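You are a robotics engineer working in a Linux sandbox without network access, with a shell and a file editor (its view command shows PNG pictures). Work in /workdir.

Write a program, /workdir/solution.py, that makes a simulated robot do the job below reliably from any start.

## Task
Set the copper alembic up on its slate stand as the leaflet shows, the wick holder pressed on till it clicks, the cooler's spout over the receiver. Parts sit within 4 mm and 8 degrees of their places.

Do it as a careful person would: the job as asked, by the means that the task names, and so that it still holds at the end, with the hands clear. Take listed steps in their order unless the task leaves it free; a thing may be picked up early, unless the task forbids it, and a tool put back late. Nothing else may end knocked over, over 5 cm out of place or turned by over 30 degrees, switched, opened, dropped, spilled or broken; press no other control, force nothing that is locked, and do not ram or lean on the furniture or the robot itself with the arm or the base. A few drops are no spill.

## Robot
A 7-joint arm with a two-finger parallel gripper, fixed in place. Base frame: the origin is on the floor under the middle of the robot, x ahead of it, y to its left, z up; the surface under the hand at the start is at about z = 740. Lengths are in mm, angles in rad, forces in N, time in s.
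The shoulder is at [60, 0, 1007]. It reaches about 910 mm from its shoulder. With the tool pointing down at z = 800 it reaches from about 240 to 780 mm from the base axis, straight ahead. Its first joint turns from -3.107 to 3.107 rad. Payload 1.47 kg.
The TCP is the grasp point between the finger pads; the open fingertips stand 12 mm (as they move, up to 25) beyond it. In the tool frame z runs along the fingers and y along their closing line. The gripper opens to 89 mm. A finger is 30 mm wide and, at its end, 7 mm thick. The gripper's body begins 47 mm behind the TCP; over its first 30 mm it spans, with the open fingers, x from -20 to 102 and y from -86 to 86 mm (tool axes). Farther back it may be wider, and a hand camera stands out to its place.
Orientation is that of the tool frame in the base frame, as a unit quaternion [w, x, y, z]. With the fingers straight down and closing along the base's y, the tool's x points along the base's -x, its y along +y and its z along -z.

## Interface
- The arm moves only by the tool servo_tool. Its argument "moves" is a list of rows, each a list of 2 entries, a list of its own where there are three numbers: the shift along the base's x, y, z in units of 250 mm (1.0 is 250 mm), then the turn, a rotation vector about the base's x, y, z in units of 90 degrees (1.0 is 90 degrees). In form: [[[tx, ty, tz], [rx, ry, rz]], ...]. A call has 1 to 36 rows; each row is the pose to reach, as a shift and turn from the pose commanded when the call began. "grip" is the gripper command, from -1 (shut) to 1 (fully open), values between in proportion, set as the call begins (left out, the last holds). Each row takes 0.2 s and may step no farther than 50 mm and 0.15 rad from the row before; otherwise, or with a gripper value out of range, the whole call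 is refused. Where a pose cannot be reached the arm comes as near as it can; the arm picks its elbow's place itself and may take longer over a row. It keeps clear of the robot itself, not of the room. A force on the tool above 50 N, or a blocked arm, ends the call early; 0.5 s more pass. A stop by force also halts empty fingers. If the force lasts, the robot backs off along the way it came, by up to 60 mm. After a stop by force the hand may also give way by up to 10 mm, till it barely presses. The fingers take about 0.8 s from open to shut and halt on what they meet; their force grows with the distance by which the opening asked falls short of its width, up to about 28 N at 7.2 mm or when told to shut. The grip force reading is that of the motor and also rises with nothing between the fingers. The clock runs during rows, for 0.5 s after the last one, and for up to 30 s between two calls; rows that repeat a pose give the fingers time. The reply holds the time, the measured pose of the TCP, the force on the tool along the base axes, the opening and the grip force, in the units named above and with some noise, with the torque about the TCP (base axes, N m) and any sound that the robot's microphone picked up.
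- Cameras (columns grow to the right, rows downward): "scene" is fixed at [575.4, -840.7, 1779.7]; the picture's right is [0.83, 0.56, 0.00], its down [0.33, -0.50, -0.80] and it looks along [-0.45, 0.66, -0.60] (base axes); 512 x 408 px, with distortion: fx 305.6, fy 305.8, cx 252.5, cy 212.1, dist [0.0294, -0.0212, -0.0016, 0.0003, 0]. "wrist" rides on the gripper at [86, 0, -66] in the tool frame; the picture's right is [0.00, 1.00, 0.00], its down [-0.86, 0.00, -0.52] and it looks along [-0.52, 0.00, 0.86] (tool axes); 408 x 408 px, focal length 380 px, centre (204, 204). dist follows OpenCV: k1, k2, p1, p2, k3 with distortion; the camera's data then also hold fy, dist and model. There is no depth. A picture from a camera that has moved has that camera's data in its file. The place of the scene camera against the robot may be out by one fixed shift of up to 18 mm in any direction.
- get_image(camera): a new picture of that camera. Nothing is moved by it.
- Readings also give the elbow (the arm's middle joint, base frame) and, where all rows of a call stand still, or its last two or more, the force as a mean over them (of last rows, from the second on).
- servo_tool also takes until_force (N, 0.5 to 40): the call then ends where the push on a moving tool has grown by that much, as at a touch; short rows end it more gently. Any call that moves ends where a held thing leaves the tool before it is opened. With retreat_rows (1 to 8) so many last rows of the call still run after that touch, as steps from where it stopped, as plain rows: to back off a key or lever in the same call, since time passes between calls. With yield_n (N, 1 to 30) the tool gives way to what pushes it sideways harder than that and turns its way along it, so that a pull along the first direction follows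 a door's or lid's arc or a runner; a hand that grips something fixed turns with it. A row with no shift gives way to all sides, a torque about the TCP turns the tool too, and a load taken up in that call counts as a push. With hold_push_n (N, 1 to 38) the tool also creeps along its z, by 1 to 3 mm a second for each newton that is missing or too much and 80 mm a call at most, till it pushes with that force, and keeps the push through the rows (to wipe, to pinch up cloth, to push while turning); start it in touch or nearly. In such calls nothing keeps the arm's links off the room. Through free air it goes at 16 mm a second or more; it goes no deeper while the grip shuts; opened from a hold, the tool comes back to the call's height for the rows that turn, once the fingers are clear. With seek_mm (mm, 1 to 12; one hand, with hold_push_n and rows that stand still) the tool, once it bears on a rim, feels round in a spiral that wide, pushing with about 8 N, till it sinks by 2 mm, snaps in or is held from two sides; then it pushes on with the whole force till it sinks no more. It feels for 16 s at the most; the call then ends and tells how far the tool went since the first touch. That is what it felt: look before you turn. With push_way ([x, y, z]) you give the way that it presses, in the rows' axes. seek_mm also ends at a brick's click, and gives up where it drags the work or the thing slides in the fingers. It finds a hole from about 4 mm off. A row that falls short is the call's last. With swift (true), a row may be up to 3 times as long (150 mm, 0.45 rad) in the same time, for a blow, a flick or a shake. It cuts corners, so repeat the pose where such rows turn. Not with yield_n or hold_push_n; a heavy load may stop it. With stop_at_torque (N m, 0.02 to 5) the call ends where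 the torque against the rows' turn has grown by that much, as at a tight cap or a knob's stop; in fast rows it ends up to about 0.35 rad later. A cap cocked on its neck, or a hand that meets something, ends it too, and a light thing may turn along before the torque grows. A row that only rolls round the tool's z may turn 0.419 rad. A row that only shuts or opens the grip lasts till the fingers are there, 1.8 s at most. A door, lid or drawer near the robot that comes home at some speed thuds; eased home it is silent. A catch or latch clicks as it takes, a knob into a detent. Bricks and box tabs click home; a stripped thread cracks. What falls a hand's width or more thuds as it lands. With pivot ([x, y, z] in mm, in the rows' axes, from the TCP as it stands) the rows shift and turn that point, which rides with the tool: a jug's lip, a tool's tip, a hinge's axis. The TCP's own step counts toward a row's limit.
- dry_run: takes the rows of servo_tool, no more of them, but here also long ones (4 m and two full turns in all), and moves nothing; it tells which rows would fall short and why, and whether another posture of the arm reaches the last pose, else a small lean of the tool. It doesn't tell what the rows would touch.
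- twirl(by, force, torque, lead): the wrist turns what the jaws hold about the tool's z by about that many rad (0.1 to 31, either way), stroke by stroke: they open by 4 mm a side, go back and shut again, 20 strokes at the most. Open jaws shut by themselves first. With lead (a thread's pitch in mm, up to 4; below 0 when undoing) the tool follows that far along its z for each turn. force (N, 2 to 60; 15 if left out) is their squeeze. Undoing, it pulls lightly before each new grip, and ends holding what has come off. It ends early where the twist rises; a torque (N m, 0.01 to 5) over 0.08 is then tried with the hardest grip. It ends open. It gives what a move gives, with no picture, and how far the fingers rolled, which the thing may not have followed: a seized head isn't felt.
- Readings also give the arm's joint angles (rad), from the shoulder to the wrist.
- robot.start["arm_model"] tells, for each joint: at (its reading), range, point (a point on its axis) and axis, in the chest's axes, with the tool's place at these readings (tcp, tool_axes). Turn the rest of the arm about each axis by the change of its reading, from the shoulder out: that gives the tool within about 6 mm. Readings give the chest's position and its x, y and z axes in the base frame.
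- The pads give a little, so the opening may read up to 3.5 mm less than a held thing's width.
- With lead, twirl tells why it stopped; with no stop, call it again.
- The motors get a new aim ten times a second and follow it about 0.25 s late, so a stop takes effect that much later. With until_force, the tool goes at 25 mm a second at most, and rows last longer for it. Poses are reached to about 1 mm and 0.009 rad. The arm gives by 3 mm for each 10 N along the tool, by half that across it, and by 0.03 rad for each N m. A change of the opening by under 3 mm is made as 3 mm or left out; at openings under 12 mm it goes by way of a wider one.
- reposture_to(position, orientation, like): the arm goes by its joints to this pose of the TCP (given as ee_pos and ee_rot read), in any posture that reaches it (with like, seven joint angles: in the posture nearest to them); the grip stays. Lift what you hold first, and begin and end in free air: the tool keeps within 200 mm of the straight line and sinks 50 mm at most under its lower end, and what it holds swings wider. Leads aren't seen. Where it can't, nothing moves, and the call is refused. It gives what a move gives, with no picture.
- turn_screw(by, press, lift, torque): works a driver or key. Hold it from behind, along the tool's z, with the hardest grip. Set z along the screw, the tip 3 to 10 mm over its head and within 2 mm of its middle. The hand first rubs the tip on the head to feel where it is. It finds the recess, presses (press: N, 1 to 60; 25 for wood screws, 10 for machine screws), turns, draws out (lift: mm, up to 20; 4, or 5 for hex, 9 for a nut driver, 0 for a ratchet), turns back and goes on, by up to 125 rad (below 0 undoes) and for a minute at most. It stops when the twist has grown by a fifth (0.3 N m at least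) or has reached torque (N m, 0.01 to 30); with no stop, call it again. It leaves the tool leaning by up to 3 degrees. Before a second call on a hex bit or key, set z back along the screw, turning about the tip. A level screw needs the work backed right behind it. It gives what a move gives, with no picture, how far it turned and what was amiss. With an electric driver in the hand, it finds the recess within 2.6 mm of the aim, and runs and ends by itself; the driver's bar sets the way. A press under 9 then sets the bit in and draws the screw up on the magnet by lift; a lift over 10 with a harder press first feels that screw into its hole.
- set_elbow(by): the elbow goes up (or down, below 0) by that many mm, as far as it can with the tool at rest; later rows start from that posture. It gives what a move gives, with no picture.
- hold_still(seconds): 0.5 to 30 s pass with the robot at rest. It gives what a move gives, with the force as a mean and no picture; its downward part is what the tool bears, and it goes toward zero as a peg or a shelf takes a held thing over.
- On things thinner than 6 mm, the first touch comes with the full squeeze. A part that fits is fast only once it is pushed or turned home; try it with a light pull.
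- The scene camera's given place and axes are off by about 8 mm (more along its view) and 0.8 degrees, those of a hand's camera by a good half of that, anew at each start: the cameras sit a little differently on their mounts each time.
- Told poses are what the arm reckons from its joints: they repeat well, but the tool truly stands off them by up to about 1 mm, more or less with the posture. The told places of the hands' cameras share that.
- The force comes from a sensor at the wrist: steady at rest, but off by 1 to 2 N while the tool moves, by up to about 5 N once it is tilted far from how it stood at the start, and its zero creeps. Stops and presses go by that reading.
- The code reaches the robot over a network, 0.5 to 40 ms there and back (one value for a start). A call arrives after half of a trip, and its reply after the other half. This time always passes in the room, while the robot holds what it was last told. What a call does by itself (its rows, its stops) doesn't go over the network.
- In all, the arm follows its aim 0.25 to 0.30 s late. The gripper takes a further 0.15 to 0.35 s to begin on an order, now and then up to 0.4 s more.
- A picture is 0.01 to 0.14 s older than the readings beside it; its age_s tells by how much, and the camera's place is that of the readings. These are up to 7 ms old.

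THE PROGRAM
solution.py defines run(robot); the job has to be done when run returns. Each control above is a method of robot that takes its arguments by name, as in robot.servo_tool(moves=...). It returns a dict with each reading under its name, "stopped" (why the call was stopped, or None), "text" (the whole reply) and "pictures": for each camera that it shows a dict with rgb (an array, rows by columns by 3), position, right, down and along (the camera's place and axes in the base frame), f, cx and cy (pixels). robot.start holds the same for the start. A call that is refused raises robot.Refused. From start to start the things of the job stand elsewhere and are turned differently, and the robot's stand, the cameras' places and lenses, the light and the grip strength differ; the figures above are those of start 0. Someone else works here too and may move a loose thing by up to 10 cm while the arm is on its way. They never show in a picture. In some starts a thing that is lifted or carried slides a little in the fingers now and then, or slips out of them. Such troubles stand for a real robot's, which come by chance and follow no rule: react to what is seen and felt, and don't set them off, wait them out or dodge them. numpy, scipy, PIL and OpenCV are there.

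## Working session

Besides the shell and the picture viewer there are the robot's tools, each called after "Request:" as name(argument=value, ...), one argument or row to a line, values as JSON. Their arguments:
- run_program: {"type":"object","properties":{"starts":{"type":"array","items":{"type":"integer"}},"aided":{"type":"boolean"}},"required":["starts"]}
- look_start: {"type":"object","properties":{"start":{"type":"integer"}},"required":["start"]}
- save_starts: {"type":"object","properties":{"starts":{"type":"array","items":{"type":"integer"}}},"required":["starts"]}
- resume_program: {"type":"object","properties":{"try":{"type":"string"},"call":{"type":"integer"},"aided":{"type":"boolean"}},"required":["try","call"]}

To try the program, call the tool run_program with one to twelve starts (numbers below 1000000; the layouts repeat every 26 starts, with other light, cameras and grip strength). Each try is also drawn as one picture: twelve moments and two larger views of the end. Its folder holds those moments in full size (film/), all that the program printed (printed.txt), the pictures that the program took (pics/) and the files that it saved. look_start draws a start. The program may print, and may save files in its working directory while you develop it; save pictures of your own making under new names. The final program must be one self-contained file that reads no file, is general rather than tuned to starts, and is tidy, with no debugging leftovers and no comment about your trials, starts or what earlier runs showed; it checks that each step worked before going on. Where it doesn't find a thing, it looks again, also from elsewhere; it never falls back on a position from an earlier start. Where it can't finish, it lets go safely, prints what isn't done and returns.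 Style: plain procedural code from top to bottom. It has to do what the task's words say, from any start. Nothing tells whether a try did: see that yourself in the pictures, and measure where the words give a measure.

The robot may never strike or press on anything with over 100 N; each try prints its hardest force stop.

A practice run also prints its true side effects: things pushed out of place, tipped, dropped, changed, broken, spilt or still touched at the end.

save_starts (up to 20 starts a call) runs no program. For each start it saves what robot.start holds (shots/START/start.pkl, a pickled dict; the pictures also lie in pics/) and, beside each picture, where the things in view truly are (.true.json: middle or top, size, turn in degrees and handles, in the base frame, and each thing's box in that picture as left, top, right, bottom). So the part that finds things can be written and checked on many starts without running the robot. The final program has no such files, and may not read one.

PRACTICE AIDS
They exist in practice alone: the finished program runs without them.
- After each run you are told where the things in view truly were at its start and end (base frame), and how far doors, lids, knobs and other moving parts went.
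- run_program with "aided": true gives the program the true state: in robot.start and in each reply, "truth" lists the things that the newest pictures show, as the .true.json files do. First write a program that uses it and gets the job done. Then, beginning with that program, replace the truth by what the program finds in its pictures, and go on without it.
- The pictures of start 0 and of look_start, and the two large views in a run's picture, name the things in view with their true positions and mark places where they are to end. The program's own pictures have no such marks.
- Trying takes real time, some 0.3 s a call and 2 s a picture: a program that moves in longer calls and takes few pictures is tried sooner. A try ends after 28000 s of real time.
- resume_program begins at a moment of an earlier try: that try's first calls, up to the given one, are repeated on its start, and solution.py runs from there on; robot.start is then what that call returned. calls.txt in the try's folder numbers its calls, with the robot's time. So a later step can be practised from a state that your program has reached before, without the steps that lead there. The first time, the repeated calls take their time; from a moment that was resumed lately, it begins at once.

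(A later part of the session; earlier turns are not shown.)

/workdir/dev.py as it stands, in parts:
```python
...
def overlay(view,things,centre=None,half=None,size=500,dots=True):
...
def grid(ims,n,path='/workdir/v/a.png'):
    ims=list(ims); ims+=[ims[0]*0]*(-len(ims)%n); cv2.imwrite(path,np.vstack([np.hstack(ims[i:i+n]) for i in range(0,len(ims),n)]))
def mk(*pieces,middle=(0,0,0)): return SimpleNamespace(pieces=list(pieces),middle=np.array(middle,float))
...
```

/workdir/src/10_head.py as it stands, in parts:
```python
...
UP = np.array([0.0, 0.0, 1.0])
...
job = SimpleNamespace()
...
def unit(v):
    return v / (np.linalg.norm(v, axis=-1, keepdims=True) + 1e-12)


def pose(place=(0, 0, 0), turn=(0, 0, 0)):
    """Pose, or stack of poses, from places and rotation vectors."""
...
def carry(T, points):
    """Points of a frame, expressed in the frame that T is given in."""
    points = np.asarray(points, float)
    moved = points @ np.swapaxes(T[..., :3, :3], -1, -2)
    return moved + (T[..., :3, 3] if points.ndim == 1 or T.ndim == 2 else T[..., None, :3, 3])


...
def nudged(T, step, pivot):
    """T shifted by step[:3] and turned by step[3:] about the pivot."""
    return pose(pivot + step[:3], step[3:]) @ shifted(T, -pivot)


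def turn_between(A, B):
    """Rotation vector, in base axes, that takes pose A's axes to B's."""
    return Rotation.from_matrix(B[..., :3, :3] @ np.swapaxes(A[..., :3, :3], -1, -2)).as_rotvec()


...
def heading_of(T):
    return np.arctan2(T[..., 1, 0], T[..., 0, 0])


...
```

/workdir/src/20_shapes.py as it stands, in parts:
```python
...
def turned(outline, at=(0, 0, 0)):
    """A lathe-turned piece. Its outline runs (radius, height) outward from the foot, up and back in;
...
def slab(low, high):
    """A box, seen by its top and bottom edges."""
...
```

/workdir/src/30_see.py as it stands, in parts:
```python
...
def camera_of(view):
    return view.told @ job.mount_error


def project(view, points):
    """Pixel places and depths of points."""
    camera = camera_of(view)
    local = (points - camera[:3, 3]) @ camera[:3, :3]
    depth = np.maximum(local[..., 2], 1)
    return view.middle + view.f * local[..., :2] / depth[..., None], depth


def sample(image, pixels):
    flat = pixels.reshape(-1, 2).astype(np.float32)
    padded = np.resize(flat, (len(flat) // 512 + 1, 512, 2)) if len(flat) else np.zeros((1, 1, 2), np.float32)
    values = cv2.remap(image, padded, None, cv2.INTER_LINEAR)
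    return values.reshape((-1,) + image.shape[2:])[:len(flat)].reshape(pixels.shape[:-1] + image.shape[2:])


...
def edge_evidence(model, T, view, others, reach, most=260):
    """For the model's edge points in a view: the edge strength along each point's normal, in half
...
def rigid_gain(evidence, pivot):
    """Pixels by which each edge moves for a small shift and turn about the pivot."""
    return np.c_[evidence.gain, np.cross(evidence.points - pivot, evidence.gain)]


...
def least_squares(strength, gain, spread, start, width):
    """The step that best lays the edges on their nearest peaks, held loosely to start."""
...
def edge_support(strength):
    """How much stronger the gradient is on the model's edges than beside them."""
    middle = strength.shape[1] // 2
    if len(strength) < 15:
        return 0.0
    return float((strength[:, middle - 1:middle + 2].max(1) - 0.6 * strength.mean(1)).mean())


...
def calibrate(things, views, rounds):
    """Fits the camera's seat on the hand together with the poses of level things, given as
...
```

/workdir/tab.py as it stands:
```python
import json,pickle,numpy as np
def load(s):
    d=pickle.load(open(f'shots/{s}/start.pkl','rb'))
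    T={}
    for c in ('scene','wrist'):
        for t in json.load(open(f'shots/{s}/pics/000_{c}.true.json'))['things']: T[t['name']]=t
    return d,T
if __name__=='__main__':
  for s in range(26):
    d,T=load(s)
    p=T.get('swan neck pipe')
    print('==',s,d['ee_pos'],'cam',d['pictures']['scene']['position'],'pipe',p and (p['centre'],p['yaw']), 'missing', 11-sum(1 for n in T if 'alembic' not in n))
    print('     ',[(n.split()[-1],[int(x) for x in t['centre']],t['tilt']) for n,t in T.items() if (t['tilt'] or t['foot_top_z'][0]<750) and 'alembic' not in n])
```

View /workdir/start0/pics/000_scene.png

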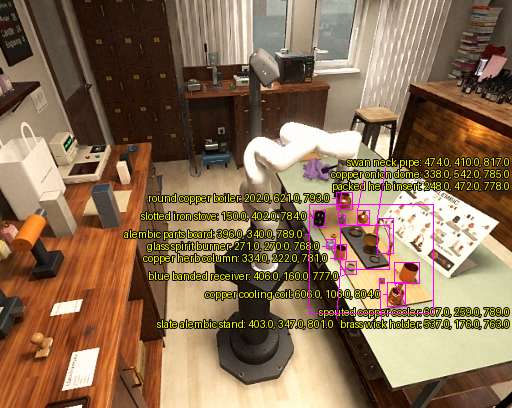

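```bash
cd /workdir && python3 tab.py; ls runs; ls v; cat start0/pics/000_scene.true.json 2>/dev/null | head -50; cat shots/0/pics/000_scene.true.json | python3 -c "
import json,sys
for t in json.load(sys.stdin)['things']: print(t)"
```

```text
== 0 [239.7, 382.6, 999.3] cam [ 575.4 -840.7 1779.7] pipe ([474.0, 410.0, 817.0], -45.0) missing 0
      []
== 1 [437.7, -33.9, 1106.7] cam [ 749.7 -564.7 2012.1] pipe ([615.0, 410.0, 817.0], -45.0) missing 1
      [('dome', [337, 741, 762], 119)]
== 2 [369.7, 129.1, 1078.3] cam [-1237.8   804.6  1959.1] pipe ([509.0, 446.0, 817.0], -45.0) missing 0
      [('insert', [428, 601, 771], 35), ('receiver', [720, 362, 758], 91)]
== 3 [351.4, 196.9, 1098.3] cam [ 747.6 -601.  1973.3] pipe ([580.0, 375.0, 817.0], -45.0) missing 1
      [('column', [189, 392, 774], 31)]
== 4 [471.9, 250.2, 1082.7] cam [ 773.7 -782.8 1783.7] pipe ([544.0, 339.0, 817.0], -45.0) missing 0
      [('dome', [237, 664, 762], 119)]
== 5 [78.4, 500.7, 1064.9] cam [ 174.5 -976.6 1860.1] pipe ([438.0, 446.0, 817.0], -45.0) missing 0
      [('column', [286, 724, 764], 92)]
== 6 [375.4, -6.1, 1092.1] cam [ 758.7 -723.1 1880.1] pipe ([544.0, 410.0, 817.0], -45.0) missing 1
      [('insert', [260, 296, 759], 90), ('coil', [717, -14, 764], 91)]
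== 7 [452.2, 96.5, 999.8] cam [  440.5 -1172.7  1862.4] pipe ([580.0, 304.0, 817.0], -45.0) missing 1
      [('burner', [425, 96, 763], 32), ('column', [475, 504, 771], 59), ('dome', [539, 484, 763], 118), ('coil', [778, -98, 764], 91)]
== 8 [377.5, 141.8, 1090.1] cam [  682.4 -1001.1  1452.9] pipe ([474.0, 481.0, 817.0], -45.0) missing 1
      [('coil', [642, 84, 764], 91)]
== 9 [455.1, 83.5, 1006.5] cam [ 932.3 -382.1 1932.3] pipe ([650.0, 375.0, 817.0], -45.0) missing 0
      []
== 10 [402.2, 351.4, 1039.5] cam [  387.9 -1290.9  2083.6] pipe ([544.0, 410.0, 817.0], -45.0) missing 1
      [('column', [143, 435, 774], 26), ('dome', [237, 749, 763], 118), ('coil', [657, 12, 792], 0)]
== 11 [448.8, 112.2, 1020.1] cam [-1464.4   829.1  2128.5] pipe ([615.0, 410.0, 817.0], -45.0) missing 1
      [('burner', [463, 197, 763], 28)]
== 12 [457.7, 274.9, 1025.1] cam [  547.6 -1148.2  1167.1] pipe ([509.0, 445.0, 817.0], -45.0) missing 0
      [('receiver', [448, 91, 757], 92)]
== 13 [410.3, 341.5, 1060.5] cam [ 749.  -795.7 1752.2] pipe ([509.0, 375.0, 817.0], -45.0) missing 0
      [('burner', [386, 135, 764], 32), ('dome', [395, 765, 763], 120)]
== 14 [427.7, 6.2, 1106.5] cam [ 1056.1 -1190.2  1282. ] pipe ([509.0, 446.0, 817.0], -45.0) missing 1
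      [('boiler', [104, 645, 780], 106), ('coil', [651, 64, 792], 0)]
== 15 [387.8, 164.7, 1094.1] cam [ 486.7 -929.6 1887.1] pipe ([509.0, 446.0, 817.0], -45.0) missing 1
      [('stove', [205, 381, 780], 21), ('insert', [255, 326, 771], 28), ('coil', [727, 81, 764], 91)]
== 16 [385.2, 187.5, 1094.0] cam [ 1202.6 -1296.3  2130.3] pipe ([544.0, 410.0, 817.0], -45.0) missing 0
      [('stove', [281, 662, 779], 19), ('coil', [727, 70, 796], 15)]
== 17 [229.1, 437.2, 1062.6] cam [ 624.8 -738.5 1959.7] pipe ([544.0, 481.0, 817.0], -45.0) missing 0
      [('coil', [736, 97, 764], 91)]
== 18 [370.1, 384.6, 1080.3] cam [ 705.  -674.5 1818. ] pipe ([509.0, 445.0, 817.0], -45.0) missing 0
      [('burner', [312, 280, 764], 35), ('column', [323, 209, 763], 94), ('coil', [692, 115, 792], 0)]
== 19 [95.3, 438.7, 1086.7] cam [ 479.2 -526.4 2019.7] pipe ([509.0, 516.0, 817.0], -45.0) missing 0
      [('insert', [254, 399, 771], 34)]
== 20 [326.0, 397.8, 1036.1] cam [ 778.9 -834.4 1847.4] pipe ([580.0, 375.0, 817.0], -45.0) missing 0
      [('boiler', [218, 583, 784], 77), ('coil', [808, 37, 764], 91)]
== 21 [251.4, 356.8, 1085.2] cam [ 728.1 -746.9 1904.6] pipe ([615.0, 340.0, 817.0], -45.0) missing 0
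      [('stove', [372, 209, 779], 18), ('insert', [459, 572, 771], 29), ('holder', [642, 399, 751], 90)]
== 22 [386.2, -67.1, 1084.6] cam [-1436.8   933.7  2075.6] pipe ([650.0, 446.0, 817.0], -45.0) missing 1
      [('boiler', [289, 605, 787], 22)]
== 23 [135.7, 433.0, 1012.6] cam [ 604.6 -909.  1867.6] pipe ([650.0, 375.0, 817.0], -45.0) missing 0
      [('burner', [403, 258, 763], 29), ('insert', [488, 613, 771], 31), ('receiver', [658, -51, 757], 92)]
== 24 [399.4, 160.8, 1056.7] cam [ 518.  -921.4 1945.9] pipe ([544.0, 410.0, 817.0], -45.0) missing 0
      [('burner', [517, 76, 764], 35), ('stove', [193, 393, 780], 21), ('boiler', [130, 596, 780], 106), ('insert', [457, 573, 771], 32), ('cooler', [754, 293, 783], 12), ('coil', [762, 26, 764], 91)]
== 25 [375.7, -81.7, 1097.3] cam [  317.3 -1130.5  1738.9] pipe ([580.0, 375.0, 817.0], -45.0) missing 2
      []
002_start1
004_start4
005_start0
006_start0
007_start0
008_start0
009_start21
009_start6
010_start13
010_start18
010_start2
010_start21
010_start24
010_start7
a.png
b.png
c.png
m1.png
m2.png
p0.png
p1.png
p2.png
p3.png
{'name': 'glass spirit burner', 'centre': [271.0, 270.0, 768.0], 'size': [40.0, 40.0, 32.0], 'yaw': -122.0, 'tilt': 0, 'foot_top_z': [752.0, 784.0], 'box': [326, 239, 335, 248]}
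{'name': 'slotted iron stove', 'centre': [150.0, 402.0, 784.0], 'size': [56.0, 56.0, 64.0], 'yaw': -57.0, 'tilt': 0, 'foot_top_z': [752.0, 816.0], 'box': [313, 210, 325, 227]}
{'name': 'round copper boiler', 'centre': [202.0, 621.0, 793.0], 'size': [86.0, 86.0, 82.0], 'yaw': -102.0, 'tilt': 0, 'foot_top_z': [752.0, 834.0], 'box': [336, 192, 352, 209]}
{'name': 'copper herb column', 'centre': [334.0, 222.0, 781.0], 'size': [50.0, 50.0, 58.0], 'yaw': 41.0, 'tilt': 0, 'foot_top_z': [752.0, 810.0], 'box': [334, 244, 346, 259]}
{'name': 'packed herb insert', 'centre': [248.0, 472.0, 778.0], 'size': [38.0, 38.0, 52.0], 'yaw': -10.0, 'tilt': 0, 'foot_top_z': [752.0, 804.0], 'box': [338, 215, 345, 224]}
{'name': 'copper onion dome', 'centre': [338.0, 542.0, 785.0], 'size': [57.0, 56.0, 66.0], 'yaw': -136.0, 'tilt': 0, 'foot_top_z': [752.0, 818.0], 'box': [357, 210, 369, 224]}
{'name': 'blue banded receiver', 'centre': [406.0, 160.0, 777.0], 'size': [36.0, 36.0, 50.0], 'yaw': -46.0, 'tilt': 0, 'foot_top_z': [752.0, 802.0], 'box': [345, 261, 356, 274]}
{'name': 'spouted copper cooler', 'centre': [607.0, 259.0, 789.0], 'size': [88.0, 58.0, 74.0], 'yaw': 160.0, 'tilt': 0, 'foot_top_z': [752.0, 826.0], 'box': [394, 262, 419, 283]}
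{'name': 'copper cooling coil', 'centre': [606.0, 106.0, 804.0], 'size': [50.0, 50.0, 104.0], 'yaw': 87.0, 'tilt': 0, 'foot_top_z': [752.0, 856.0], 'box': [387, 282, 405, 306]}
{'name': 'swan neck pipe', 'centre': [474.0, 410.0, 817.0], 'size': [144.0, 14.0, 124.0], 'yaw': -45.0, 'tilt': 0, 'foot_top_z': [755.0, 879.0], 'box': [377, 218, 393, 253]}
{'name': 'brass wick holder', 'centre': [537.0, 176.0, 763.0], 'size': [22.0, 22.0, 23.0], 'yaw': 96.0, 'tilt': 0, 'foot_top_z': [752.0, 775.0], 'box': [379, 278, 384, 283]}
{'name': 'slate alembic stand', 'centre': [403.0, 347.0, 801.0], 'size': [280.0, 110.0, 99.0], 'yaw': -45.0, 'tilt': 0, 'foot_top_z': [752.0, 851.0], 'box': [340, 225, 389, 269]}
{'name': 'alembic parts board', 'centre': [396.0, 340.0, 789.0], 'size': [680.0, 280.0, 98.0], 'yaw': -45.0, 'tilt': 0, 'foot_top_z': [740.0, 838.0], 'box': [309, 204, 433, 313]}
```

```bash
cd /workdir && cat > /tmp/a.py <<'E'
exec(open('/workdir/dev.py').read())
V,T=load('007_start0')
print(len(V),T['stand'])
ims=[overlay(v,[],size=500) for v in V]
grid(ims,4)
for v in V: print(camera_of(v)[:3,3],camera_of(v)[:3,2])
E
python3 /tmp/a.py
```

```text
12 {'name': 'slate alembic stand', 'centre': [403.0, 347.0, 801.0], 'size': [280.0, 110.0, 99.0], 'yaw': -45.0, 'tilt': 0, 'foot_top_z': [752.0, 851.0]}
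[376.7 433.8 995.8] [-0.13 -0.14 -0.98]
[428.1 319.3 968.3] [-0.36  0.37 -0.86]
[259.3 481.7 968. ] [ 0.38 -0.35 -0.85]
[144.8 349.  931.3] [ 0.77  0.2  -0.6 ]
[ 461.5  335.  1006.9] [-0.14 -0.14 -0.98]
[500.3 246.6 985.9] [-0.36  0.37 -0.86]
[372.4 370.1 985.9] [ 0.38 -0.35 -0.86]
[305.6 276.8 941.9] [ 0.78  0.2  -0.6 ]
[ 507.8  303.7 1001.2] [-0.13 -0.14 -0.98]
[559.6 185.9 972.1] [-0.36  0.37 -0.86]
[389.2 352.4 971.9] [ 0.38 -0.35 -0.85]
[275.9 219.  930. ] [ 0.78  0.2  -0.6 ]
```

View /workdir/v/a.png

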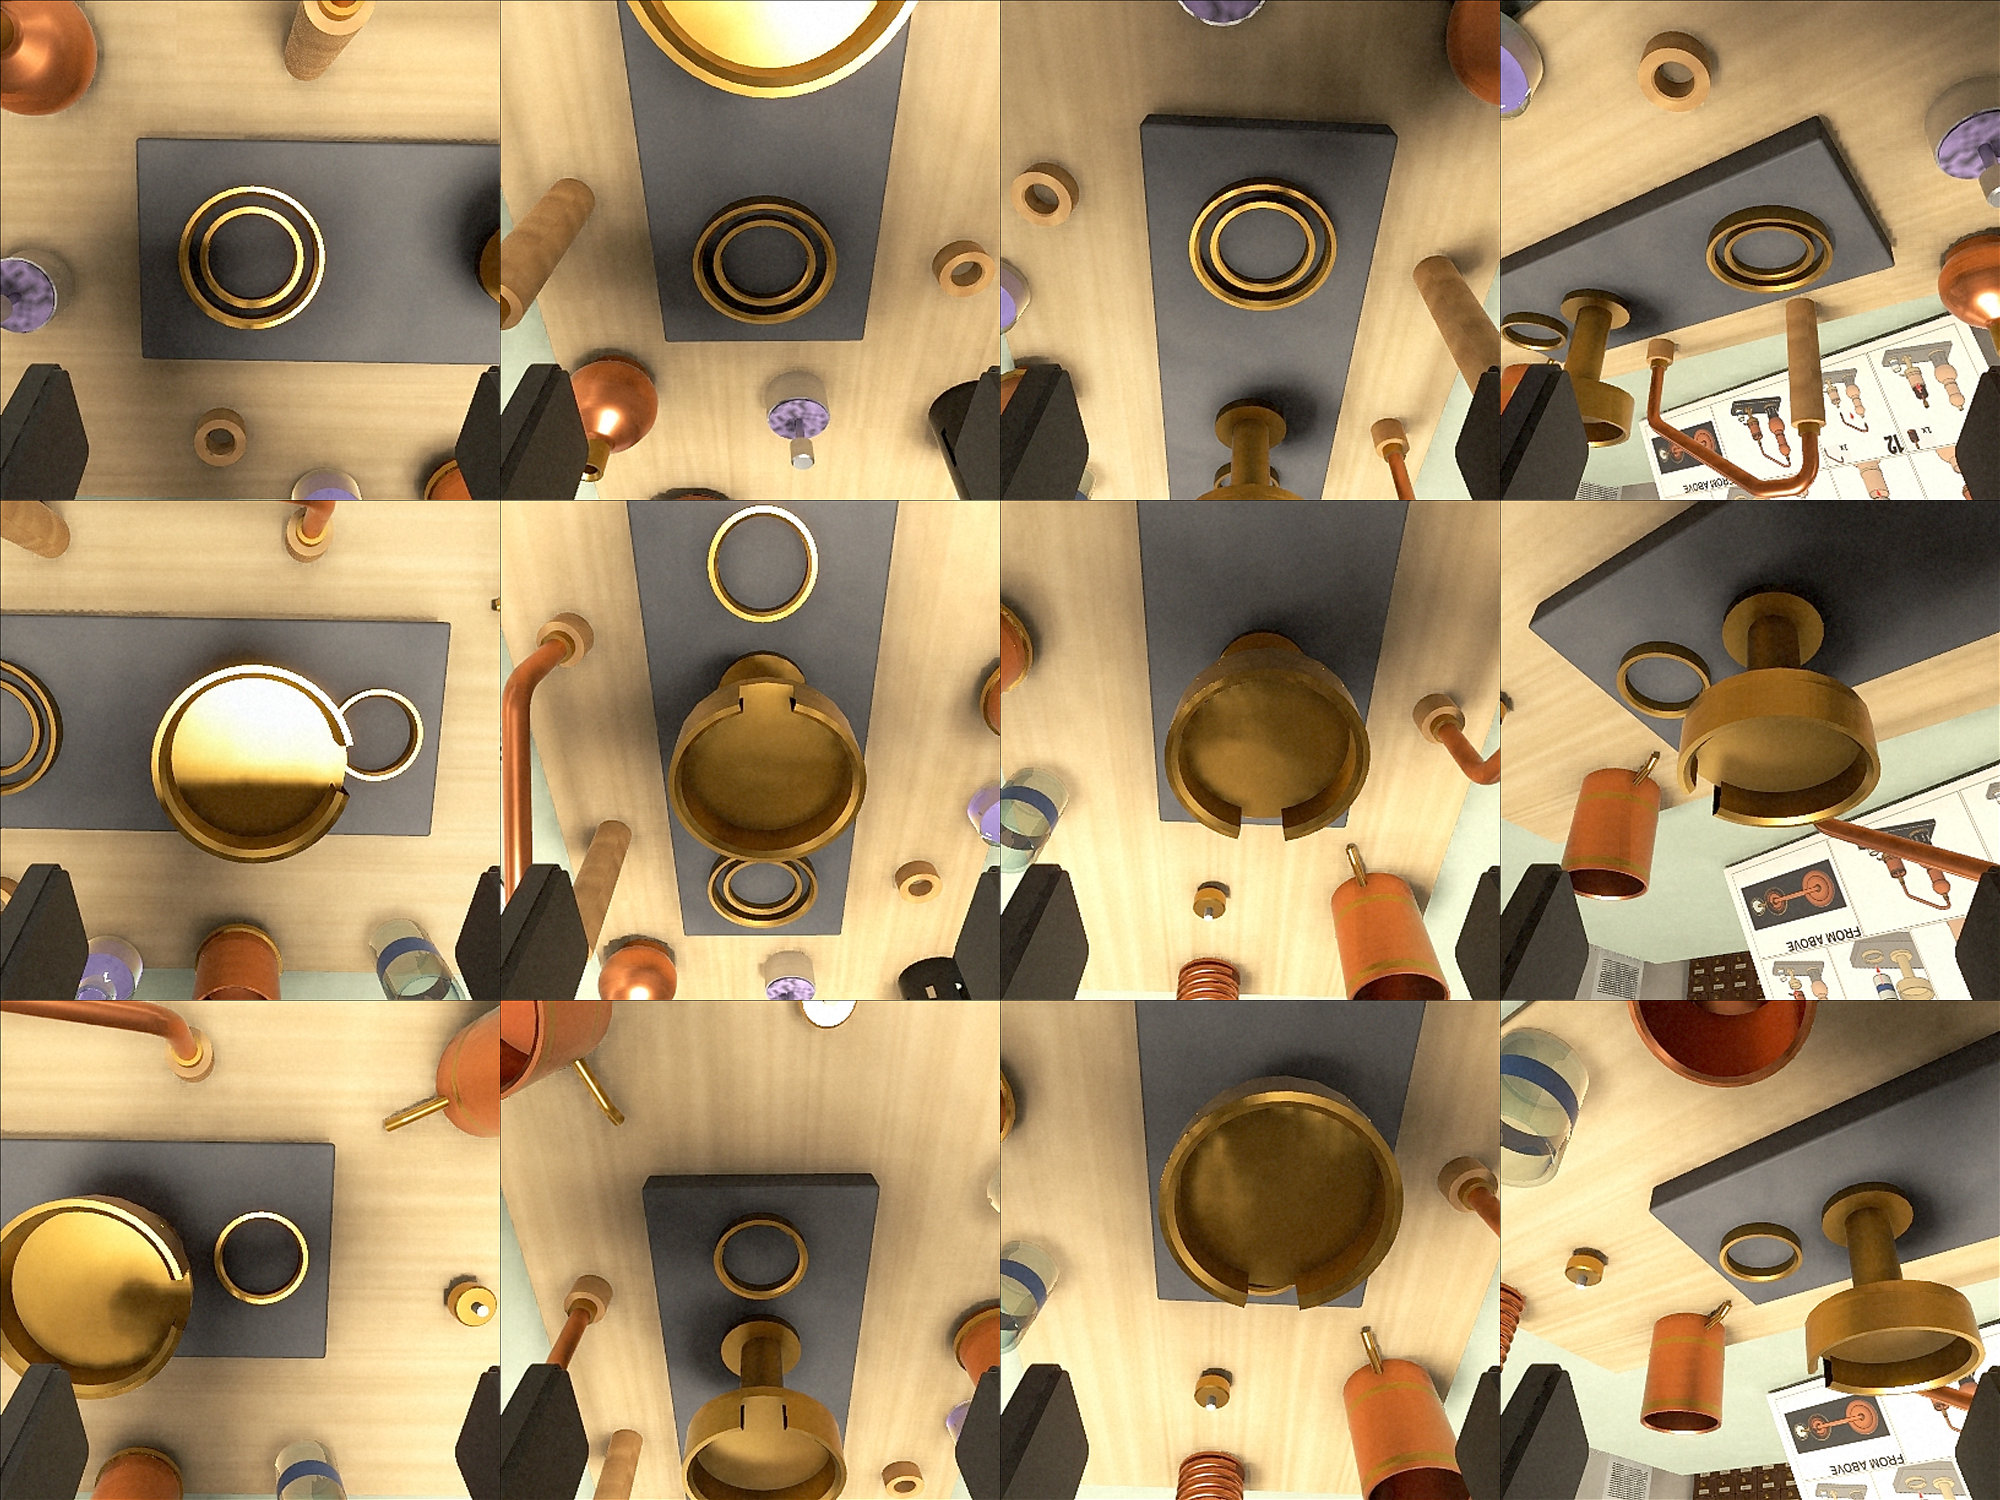

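```bash
cd /workdir && cat >> dev.py <<'E'
def accumulate(views,T,rmax,z0,z1,step=0.25,n=72,sector=None):
    r,z=np.meshgrid(np.arange(0.5,rmax,step),np.arange(z1,z0,-step))
    a=np.arange(n)*2*np.pi/n
    if sector: a=np.linspace(*sector,n)
    tot=np.zeros(r.shape);cnt=np.zeros(r.shape)
    for v in views:
        for t in a:
            P=carry(T,np.stack([r*np.cos(t),r*np.sin(t),z],-1).reshape(-1,3)); w=T[:3,:3]@[-np.sin(t),np.cos(t),0]
            p,_=project(v,P); p2,_=project(v,P+0.1*w); d=unit(p2-p).astype('f4')
            ok=sample(v.open,p)>0
            ax,dn=sample(v.across,p),sample(v.downward,p)
            c=np.linalg.norm(ax*d[:,1:]-dn*d[:,:1],axis=1); l=np.linalg.norm(ax*d[:,:1]+dn*d[:,1:],axis=1)
            s=np.maximum(c-1.0*l,0); s=s/(s+0.06)
            tot+=(s*ok).reshape(r.shape);cnt+=ok.reshape(r.shape)
    return tot/(cnt+1)
def show_acc(A,rmax,z0,z1,step=0.25,k=3,outline=None,g=1.5):
    im=cv2.resize((np.clip(A/A.max(),0,1)**g*255).astype('u1'),None,fx=k,fy=k,interpolation=cv2.INTER_CUBIC)
    im=cv2.applyColorMap(im,cv2.COLORMAP_INFERNO)
    X=lambda r:int(((r-0.5)/step+0.5)*k); Y=lambda z:int(((z1-z)/step+0.5)*k)
    o=im.copy()
    for r in range(5,int(rmax),5): cv2.line(o,(X(r),0),(X(r),5000),(255,255,255),1)
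    for z in range(int(np.ceil(z0/5)*5),int(z1),5): cv2.line(o,(0,Y(z)),(5000,Y(z)),(255,255,255),1)
    im=cv2.addWeighted(im,.75,o,.25,0)
    for r in range(5,int(rmax),5): cv2.putText(im,str(r),(X(r)-8,12),0,.4,(255,255,255))
    for z in range(int(np.ceil(z0/5)*5),int(z1),5): cv2.putText(im,str(z),(0,Y(z)+4),0,.4,(255,255,255))
    for ol in outline or []:
        cv2.polylines(im,[np.array([(X(r),Y(z)) for r,z in ol])],False,(255,255,0),1,cv2.LINE_AA)
    return im
def peaks(A,z1,step=0.25,n=8):
    m=(A==ndimage.maximum_filter(A,5)); i,j=np.nonzero(m); o=np.argsort(-A[i,j])[:n]
    return [(float(0.5+j[k]*step),float(z1-i[k]*step),round(float(A[i[k],j[k]]),2)) for k in o]
def hcat(ims,path='/workdir/v/a.png'):
    h=max(i.shape[0] for i in ims); cv2.imwrite(path,np.hstack([np.pad(i,((0,h-i.shape[0]),(0,4),(0,0))) for i in ims]))
E
cat > /tmp/a.py <<'E'
exec(open('/workdir/dev.py').read())
V,T=load('007_start0')
H=14
stand=mk(slab((-140,-55,0),(140,55,H)),
  turned(['b',(0,H),(22,H),(22,H+3),(10,H+3),(10,79),(35,79),(35,99),(32,99),(30,97),(30,84),(0,84)],(45,0,0)),middle=(0,0,30))
S=pose([403,347,752],[0,0,-np.pi/4])
S,=calibrate([(stand,S)],V,(8,5,-2,-1.5,-1,-1))
print(S[:3,3],np.degrees(heading_of(S)),job.mount_error[:3,3],turn_between(np.eye(4),job.mount_error)*1000)
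ims=[]
for u,rm,z0,z1 in ((-85,42,5,35),(45,42,70,105),(45,30,5,30),(103,30,5,35)):
    best=[]
    A=accumulate(V,S@pose([u,0,0]),rm,z0,z1); print(u,peaks(A,z1))
    ims.append(show_acc(A,rm,z0,z1))
hcat(ims)
E
python3 /tmp/a.py
```

```text
[402.67 345.8  753.37] -44.961610079635406 [-5.14 -0.94  2.02] [10.33 -1.3   1.56]
-85 [(24.75, 22.25, 0.81), (34.25, 25.0, 0.8), (21.0, 20.75, 0.79), (30.25, 22.0, 0.78), (32.25, 26.75, 0.74), (21.5, 22.5, 0.74), (22.75, 24.0, 0.73), (22.25, 18.0, 0.71)]
45 [(34.0, 98.5, 0.67), (32.0, 98.25, 0.61), (29.75, 96.5, 0.61), (34.5, 80.25, 0.55), (34.5, 84.25, 0.46), (34.0, 95.0, 0.45), (30.0, 83.75, 0.43), (32.25, 92.5, 0.4)]
45 [(22.25, 21.75, 0.47), (11.25, 21.75, 0.29), (14.25, 9.5, 0.26), (15.75, 12.5, 0.26), (13.25, 8.5, 0.25), (18.25, 17.5, 0.25), (17.5, 16.25, 0.25), (16.0, 15.75, 0.25)]
103 [(20.75, 22.5, 0.59), (21.25, 24.0, 0.58), (21.25, 15.5, 0.52), (22.75, 19.25, 0.52), (29.75, 34.0, 0.2), (9.0, 35.0, 0.19), (7.5, 34.75, 0.18), (0.5, 5.25, 0.17)]
```

View /workdir/v/a.png

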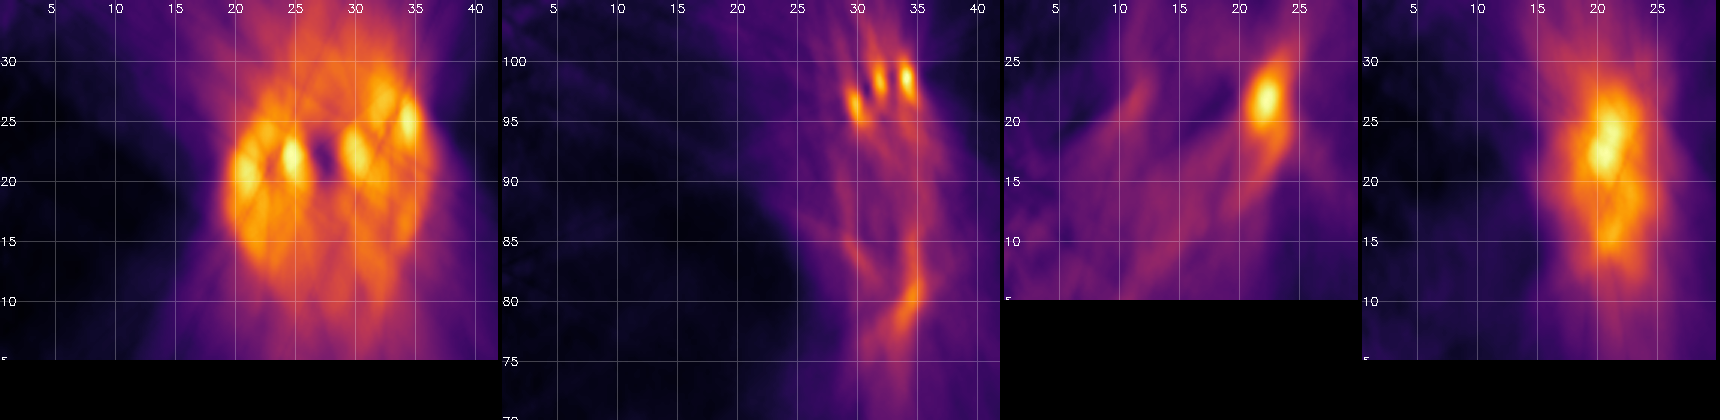

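```bash
cd /workdir && cat >> dev.py <<'E'
def shape_gain(build,P,pts_local,gain_local):
    m=build(**P); cols=[]
    best=np.full(len(pts_local),1e9); info=np.zeros((len(pts_local),3))
    for k,s in enumerate(m.pieces):
        if s.kind=='turned':
            l=pts_local-s.at; rz=np.c_[np.hypot(l[:,0],l[:,1]),l[:,2]]
            for i in range(len(s.corners)-1):
                a,b=s.corners[i],s.corners[i+1]; t=np.clip((rz-a)@(b-a)/((b-a)@(b-a)),0,1); d=np.linalg.norm(rz-a-t[:,None]*(b-a),axis=1)
                u=d<best-1e-6; best[u]=d[u]; info[u]=np.c_[0*t+k,0*t+i,t][u]
        elif s.kind=='slab':
            d=np.sort(np.minimum(abs(pts_local-s.low),abs(pts_local-s.high)),1)[:,1]; u=d<best-1e-6; best[u]=d[u]; info[u]=[k,0,0]
        else:
            D=np.linalg.norm(pts_local[:,None]-s.centres,axis=2); d=abs(D.min(1)-s.radius); u=d<best-1e-6; best[u]=d[u]; info[u]=np.c_[0*d+k,0*d,D.argmin(1)/(len(s.centres)-1)][u]
    for key in P:
        m2=build(**{**P,key:P[key]+0.01}); d=np.zeros_like(pts_local)
        for k,(s,s2) in enumerate(zip(m.pieces,m2.pieces)):
            u=info[:,0]==k; p=pts_local[u]
            if s.kind=='turned':
                i=info[u,1].astype(int); t=info[u,2:]; dc=s2.corners-s.corners; e=dc[i]*(1-t)+dc[i+1]*t
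                d[u]=unit((p-s.at)*[1,1,0])*e[:,:1]+UP*e[:,1:]+(s2.at-s.at)
            elif s.kind=='slab':
                d[u]=(abs(p-s.low)<.01)*(s2.low-s.low)+(abs(p-s.high)<.01)*(s2.high-s.high)
            else:
                if len(s.centres)!=len(s2.centres): continue
                i=np.rint(info[u,2]*(len(s.centres)-1)).astype(int)
                d[u]=s2.centres[i]-s.centres[i]+unit(p-s.centres[i])*(s2.radius-s.radius)
        cols.append((d*gain_local).sum(1)/0.01)
    return np.stack(cols,1)
def fit_shape(build,P,sets,free_mount=False,pose_spread=(4,4,1e-3,1e-4,1e-4,.02),widths=(2,1.5,1.2,1,1,.8),pspread=1.0):
    """sets: list of [T,views,mount_error,(pose_spread)]"""
    P=dict(P); P0=dict(P); n=len(P)
    for w in widths:
        m=build(**P); St=[];G=[]
        for j,S in enumerate(sets):
            T,views=S[:2]; job.mount_error=S[2]
            for v in views:
                e=edge_evidence(m,T,v,(),4,2000); c=camera_of(v)
                if len(e.points)==0: continue
                g=np.zeros((len(e.points),n+12*len(sets)))
                g[:,:n]=shape_gain(build,P,carry(np.linalg.inv(T),e.points),e.gain@T[:3,:3])
                g[:,n+12*j:n+12*j+6]=rigid_gain(e,T[:3,3])
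                g[:,n+12*j+6:n+12*j+12]=-rigid_gain(e,c[:3,3])@np.kron(np.eye(2),c[:3,:3])
                St.append(e.strength);G.append(g)
        St=np.concatenate(St);G=np.concatenate(G)
        sp=np.r_[[pspread]*n,np.concatenate([np.r_[S[3] if len(S)>3 else pose_spread,([4]*3+[.008]*3) if free_mount else [1e-5]*6] for S in sets])]
        home=np.zeros(len(sp)); home[:n]=[P0[k]-P[k] for k in P]
        st=least_squares(St,G,sp,home,w)
        for k,key in enumerate(P): P[key]+=st[k]
        for j,S in enumerate(sets):
            s=st[n+12*j:n+12*j+12]; S[0]=nudged(S[0],s[:6],S[0][:3,3]); S[2]=S[2]@pose(s[6:9],s[9:])
    print('support',round(edge_support(St),3),{k:round(float(v),2) for k,v in P.items()})
    return P
E
cat > /tmp/a.py <<'E'
exec(open('/workdir/dev.py').read())
V,T=load('007_start0')
def ring(ri,ro,h,c,u,H,cz=None): return turned(['b',(ri,H),(ro,H),(ro,h),(ri+c,h),(ri,h-(cz or c)),(ri,H)],(u,0,0))
def build(H,L,W,u1,u2,u3,ai,ao,ah,ac,bi,bo,bh,bc,ci,co,ch,cc,fr,fh,sr,pb,po,pi,pc,pz,pf,top):
  return mk(slab((-L,-W,0),(L,W,H)),ring(ai,ao,ah,ac,u1,H),ring(bi,bo,bh,bc,u1,H),ring(ci,co,ch,cc,u3,H),
  turned(['b',(0,H),(fr,H),(fr,fh),(sr,fh),(sr,pb),(po,pb),(po,top),(pi+pc,top),(pi,top-pz),(pi,pf),(0,pf)],(u2,0,0)),middle=(0,0,30))
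P=dict(H=16,L=140,W=55,u1=-85,u2=45,u3=103,ai=21,ao=24.8,ah=23,ac=1.5,bi=30.2,bo=34.2,bh=26,bc=2,ci=19,co=22.5,ch=24,cc=1.5,fr=22,fh=22,sr=11,pb=80,po=34,pi=30,pc=2,pz=2,pf=84,top=99)
S=[pose([402.7,345.8,752.8],[0,0,-np.pi/4]),V,pose([-5.14,-.94,2],[.01033,-.0013,.0016]),(4,4,2,1e-4,1e-4,.02)]
P=fit_shape(build,P,[S],True)
print(S[0][:3,3],np.degrees(heading_of(S[0])),S[2][:3,3],turn_between(np.eye(4),S[2])*1000)
job.mount_error=S[2]
pickle.dump(S[2],open('v/me_007.pkl','wb'))
m=build(**P)
ims=[overlay(V[i],[(m,S[0])],carry(S[0],c),h) for i,c,h in [(0,(-85,0,20),45),(1,(-85,0,20),45),(3,(-85,0,20),45),(3,(-130,-45,10),30),(5,(45,0,90),45),(7,(45,0,90),45),(7,(45,0,30),45),(9,(45,0,90),45),(8,(103,0,20),35),(9,(103,0,20),35),(11,(103,0,20),35),(11,(130,-45,10),30)]]
grid(ims,4)
E
python3 /tmp/a.py
```

```text
support 0.444 {'H': 16.15, 'L': 139.8, 'W': 54.69, 'u1': -84.98, 'u2': 45.01, 'u3': 103.05, 'ai': 21.49, 'ao': 24.55, 'ah': 22.9, 'ac': 0.14, 'bi': 29.57, 'bo': 34.01, 'bh': 25.88, 'bc': 2.0, 'ci': 19.38, 'co': 21.81, 'ch': 24.71, 'cc': 1.26, 'fr': 21.88, 'fh': 22.78, 'sr': 10.81, 'pb': 79.25, 'po': 33.98, 'pi': 29.74, 'pc': 1.92, 'pz': 2.1, 'pf': 84.17, 'top': 98.11}
[402.79 345.73 753.27] -44.9535412748238 [-4.89 -2.87  3.64] [-0.26 -4.01 -3.78]
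```

View /workdir/v/a.png

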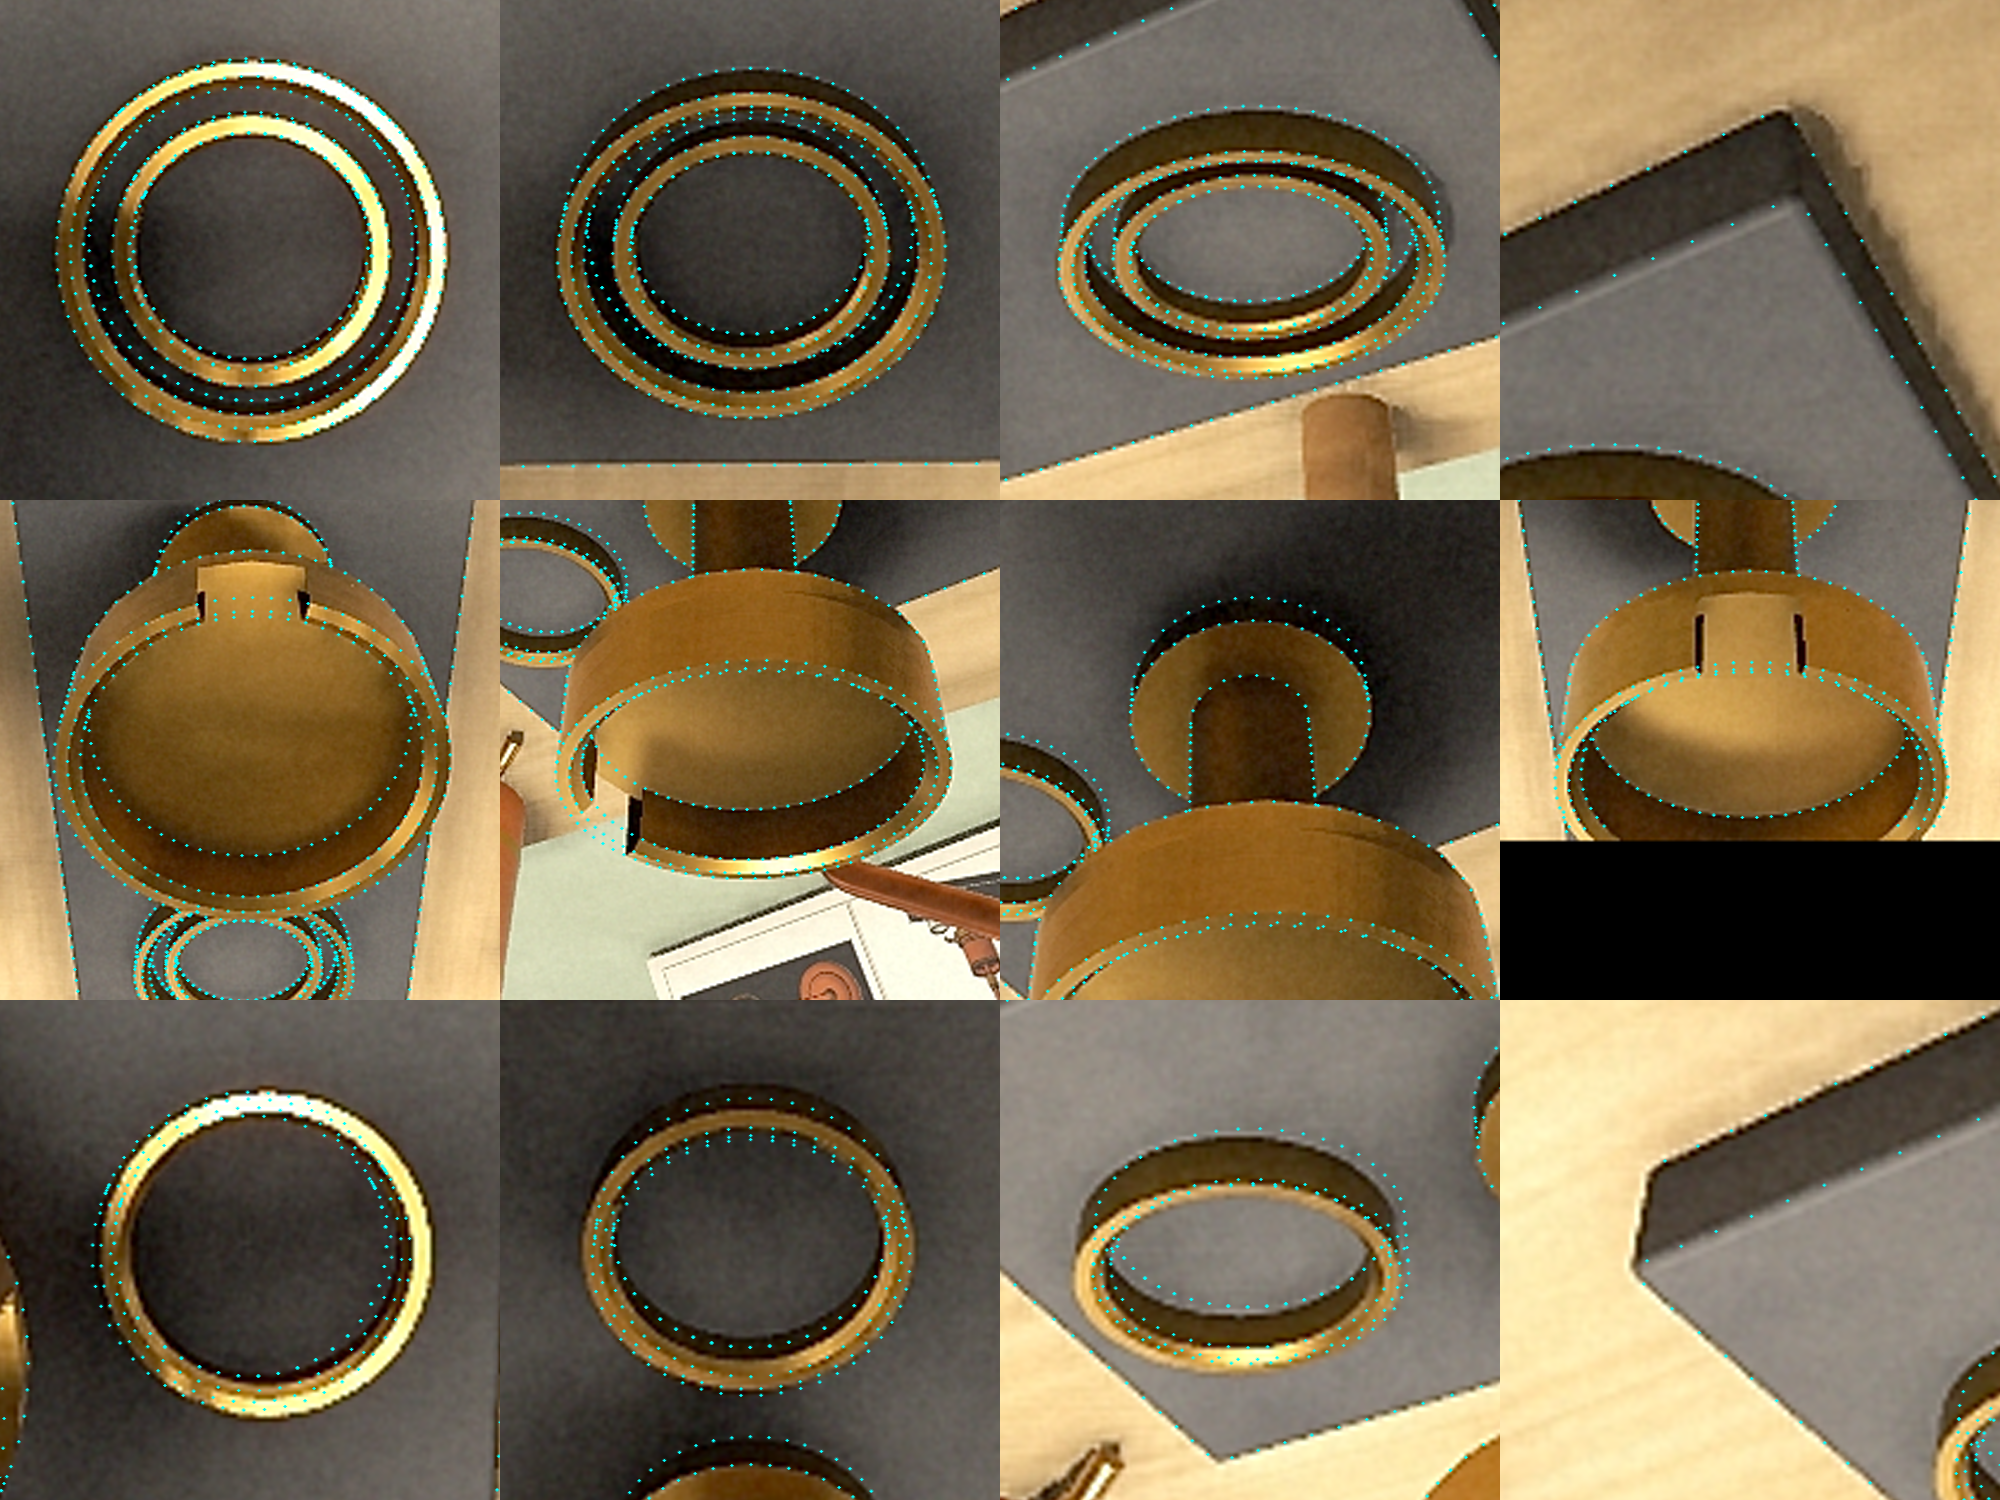

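```bash
cd /workdir && cat > /tmp/a.py <<'E'
exec(open('/workdir/dev.py').read())
def ring(ri,ro,h,c,u,H,cz=None): return turned(['b',(ri,H),(ro,H),(ro,h),(ri+c,h),(ri,h-(cz or c)),(ri,H)],(u,0,0))
def build(H,H0,L,W,u1,u2,u3,ai,ao,ah,ac,bi,bo,bh,bc,ci,co,ch,cc,fr,fh,sr,pb,po,pi,pc,pz,pf):
  top=99
  return mk(slab((-L,-W,H0),(L,W,H)),ring(ai,ao,ah,ac,u1,H),ring(bi,bo,bh,bc,u1,H),ring(ci,co,ch,cc,u3,H),
  turned(['b',(0,H),(fr,H),(fr,fh),(sr,fh),(sr,pb),(po,pb),(po,top),(pi+pc,top),(pi,top-pz),(pi,pf),(0,pf)],(u2,0,0)),middle=(0,0,30))
P=dict(H=17,H0=.5,L=140,W=55,u1=-85,u2=45,u3=105,ai=21,ao=24.5,ah=24,ac=1.5,bi=29.5,bo=34,bh=27,bc=2,ci=19,co=22.5,ch=25,cc=1.5,fr=22,fh=23,sr=11,pb=80,po=34,pi=30,pc=2,pz=2,pf=85)
m=build(**P)
sets=[];names=['007_start0']+[f'010_start{s}' for s in (21,24,7,18,2,13)]
for run in names:
    V,T=load(run); V=[v for v in V if run[:3]=='007' or v.name=='stand' or (v.name=='survey' and 'stand' in v.truth)]
    S=pose(np.array(T['stand']['centre'])*[1,1,0]+[0,0,752],[0,0,-np.pi/4])
    S,=calibrate([(m,S)],V,(10,6,4,-2,-1.5,-1,-1))
    print(run,len(V),S[:3,3]-T['stand']['centre']+[0,0,49],np.degrees(heading_of(S)).round(2),job.mount_error[:3,3],turn_between(np.eye(4),job.mount_error)*1000)
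    sets.append([S,V,job.mount_error,(4,4,2,1e-4,1e-4,.02)])
P=fit_shape(build,P,sets,True)
for S in sets: print(S[0][:3,3],np.degrees(heading_of(S[0])).round(2),S[2][:3,3],turn_between(np.eye(4),S[2])*1000)
pickle.dump({n:S[2] for n,S in zip(names,sets)},open('v/me.pkl','wb'))
S=sets[0];V=S[1];job.mount_error=S[2]
m=build(**P)
ims=[overlay(V[i],[(m,S[0])],carry(S[0],c),h) for i,c,h in [(0,(-85,0,20),40),(3,(-85,0,20),40),(8,(103,0,20),30),(11,(103,0,20),30)]]
grid(ims,4)
E
time python3 /tmp/a.py
```

```text
007_start0 12 [-0.21 -1.22  0.59] -44.93 [-5.   -2.58  2.81] [ 0.6  -3.37 -3.31]
010_start21 12 [ 2.22 -0.58 -1.34] -45.11 [  0.58   4.7  -10.42] [ 3.74 -4.39  6.17]
010_start24 12 [ 0.68 -0.42 -1.86] -45.0 [-1.04  2.87 -2.57] [-1.28  0.13  3.24]
010_start7 12 [-1.07 -0.87  1.8 ] -45.0 [ 1.24  1.65 -1.9 ] [ 4.19 -3.29  0.66]
010_start18 12 [-0.85 -0.37 -1.42] -45.07 [ 2.49 -0.06 17.01] [-3.72  4.81  1.45]
010_start2 12 [ 2.22 -1.08 -0.74] -45.06 [-2.45 -2.9  10.9 ] [3.49 5.51 0.15]
010_start13 13 [ 0.32  1.63 -0.88] -44.99 [ 1.72 -0.74 -0.64] [ 2.45  6.32 -2.11]
support 0.423 {'H': 17.45, 'H0': 1.15, 'L': 139.46, 'W': 54.57, 'u1': -85.01, 'u2': 44.95, 'u3': 104.87, 'ai': 21.27, 'ao': 24.71, 'ah': 24.21, 'ac': 0.11, 'bi': 29.5, 'bo': 34.14, 'bh': 27.08, 'bc': 1.92, 'ci': 19.58, 'co': 22.7, 'ch': 26.19, 'cc': 0.31, 'fr': 21.89, 'fh': 23.89, 'sr': 10.85, 'pb': 80.5, 'po': 33.99, 'pi': 29.61, 'pc': 2.08, 'pz': 1.83, 'pf': 85.44}
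[402.84 345.69 752.17] -44.95 [-4.93 -3.08  3.79] [-1.41 -3.7  -3.7 ]
[546.14 275.3  752.42] -45.12 [  0.93   6.48 -11.38] [ 6.33 -5.67  6.6 ]
[474.66 346.44 752.88] -45.0 [-1.05  4.5  -4.67] [-0.97  0.18  2.75]
[507.96 240.06 752.79] -44.92 [ 1.19  1.29 -0.57] [ 4.2  -3.11 -0.19]
[437.27 381.54 749.42] -45.05 [ 2.82 -0.95 18.64] [-5.15  3.48  0.25]
[440.2  380.91 750.91] -45.08 [-2.36 -2.91 11.63] [3.58 5.37 0.12]
[438.29 312.55 750.46] -44.99 [ 1.91 -1.06  0.21] [ 1.98  5.73 -2.7 ]
real	1m3.905s
user	1m6.334s
sys	0m1.263s
```

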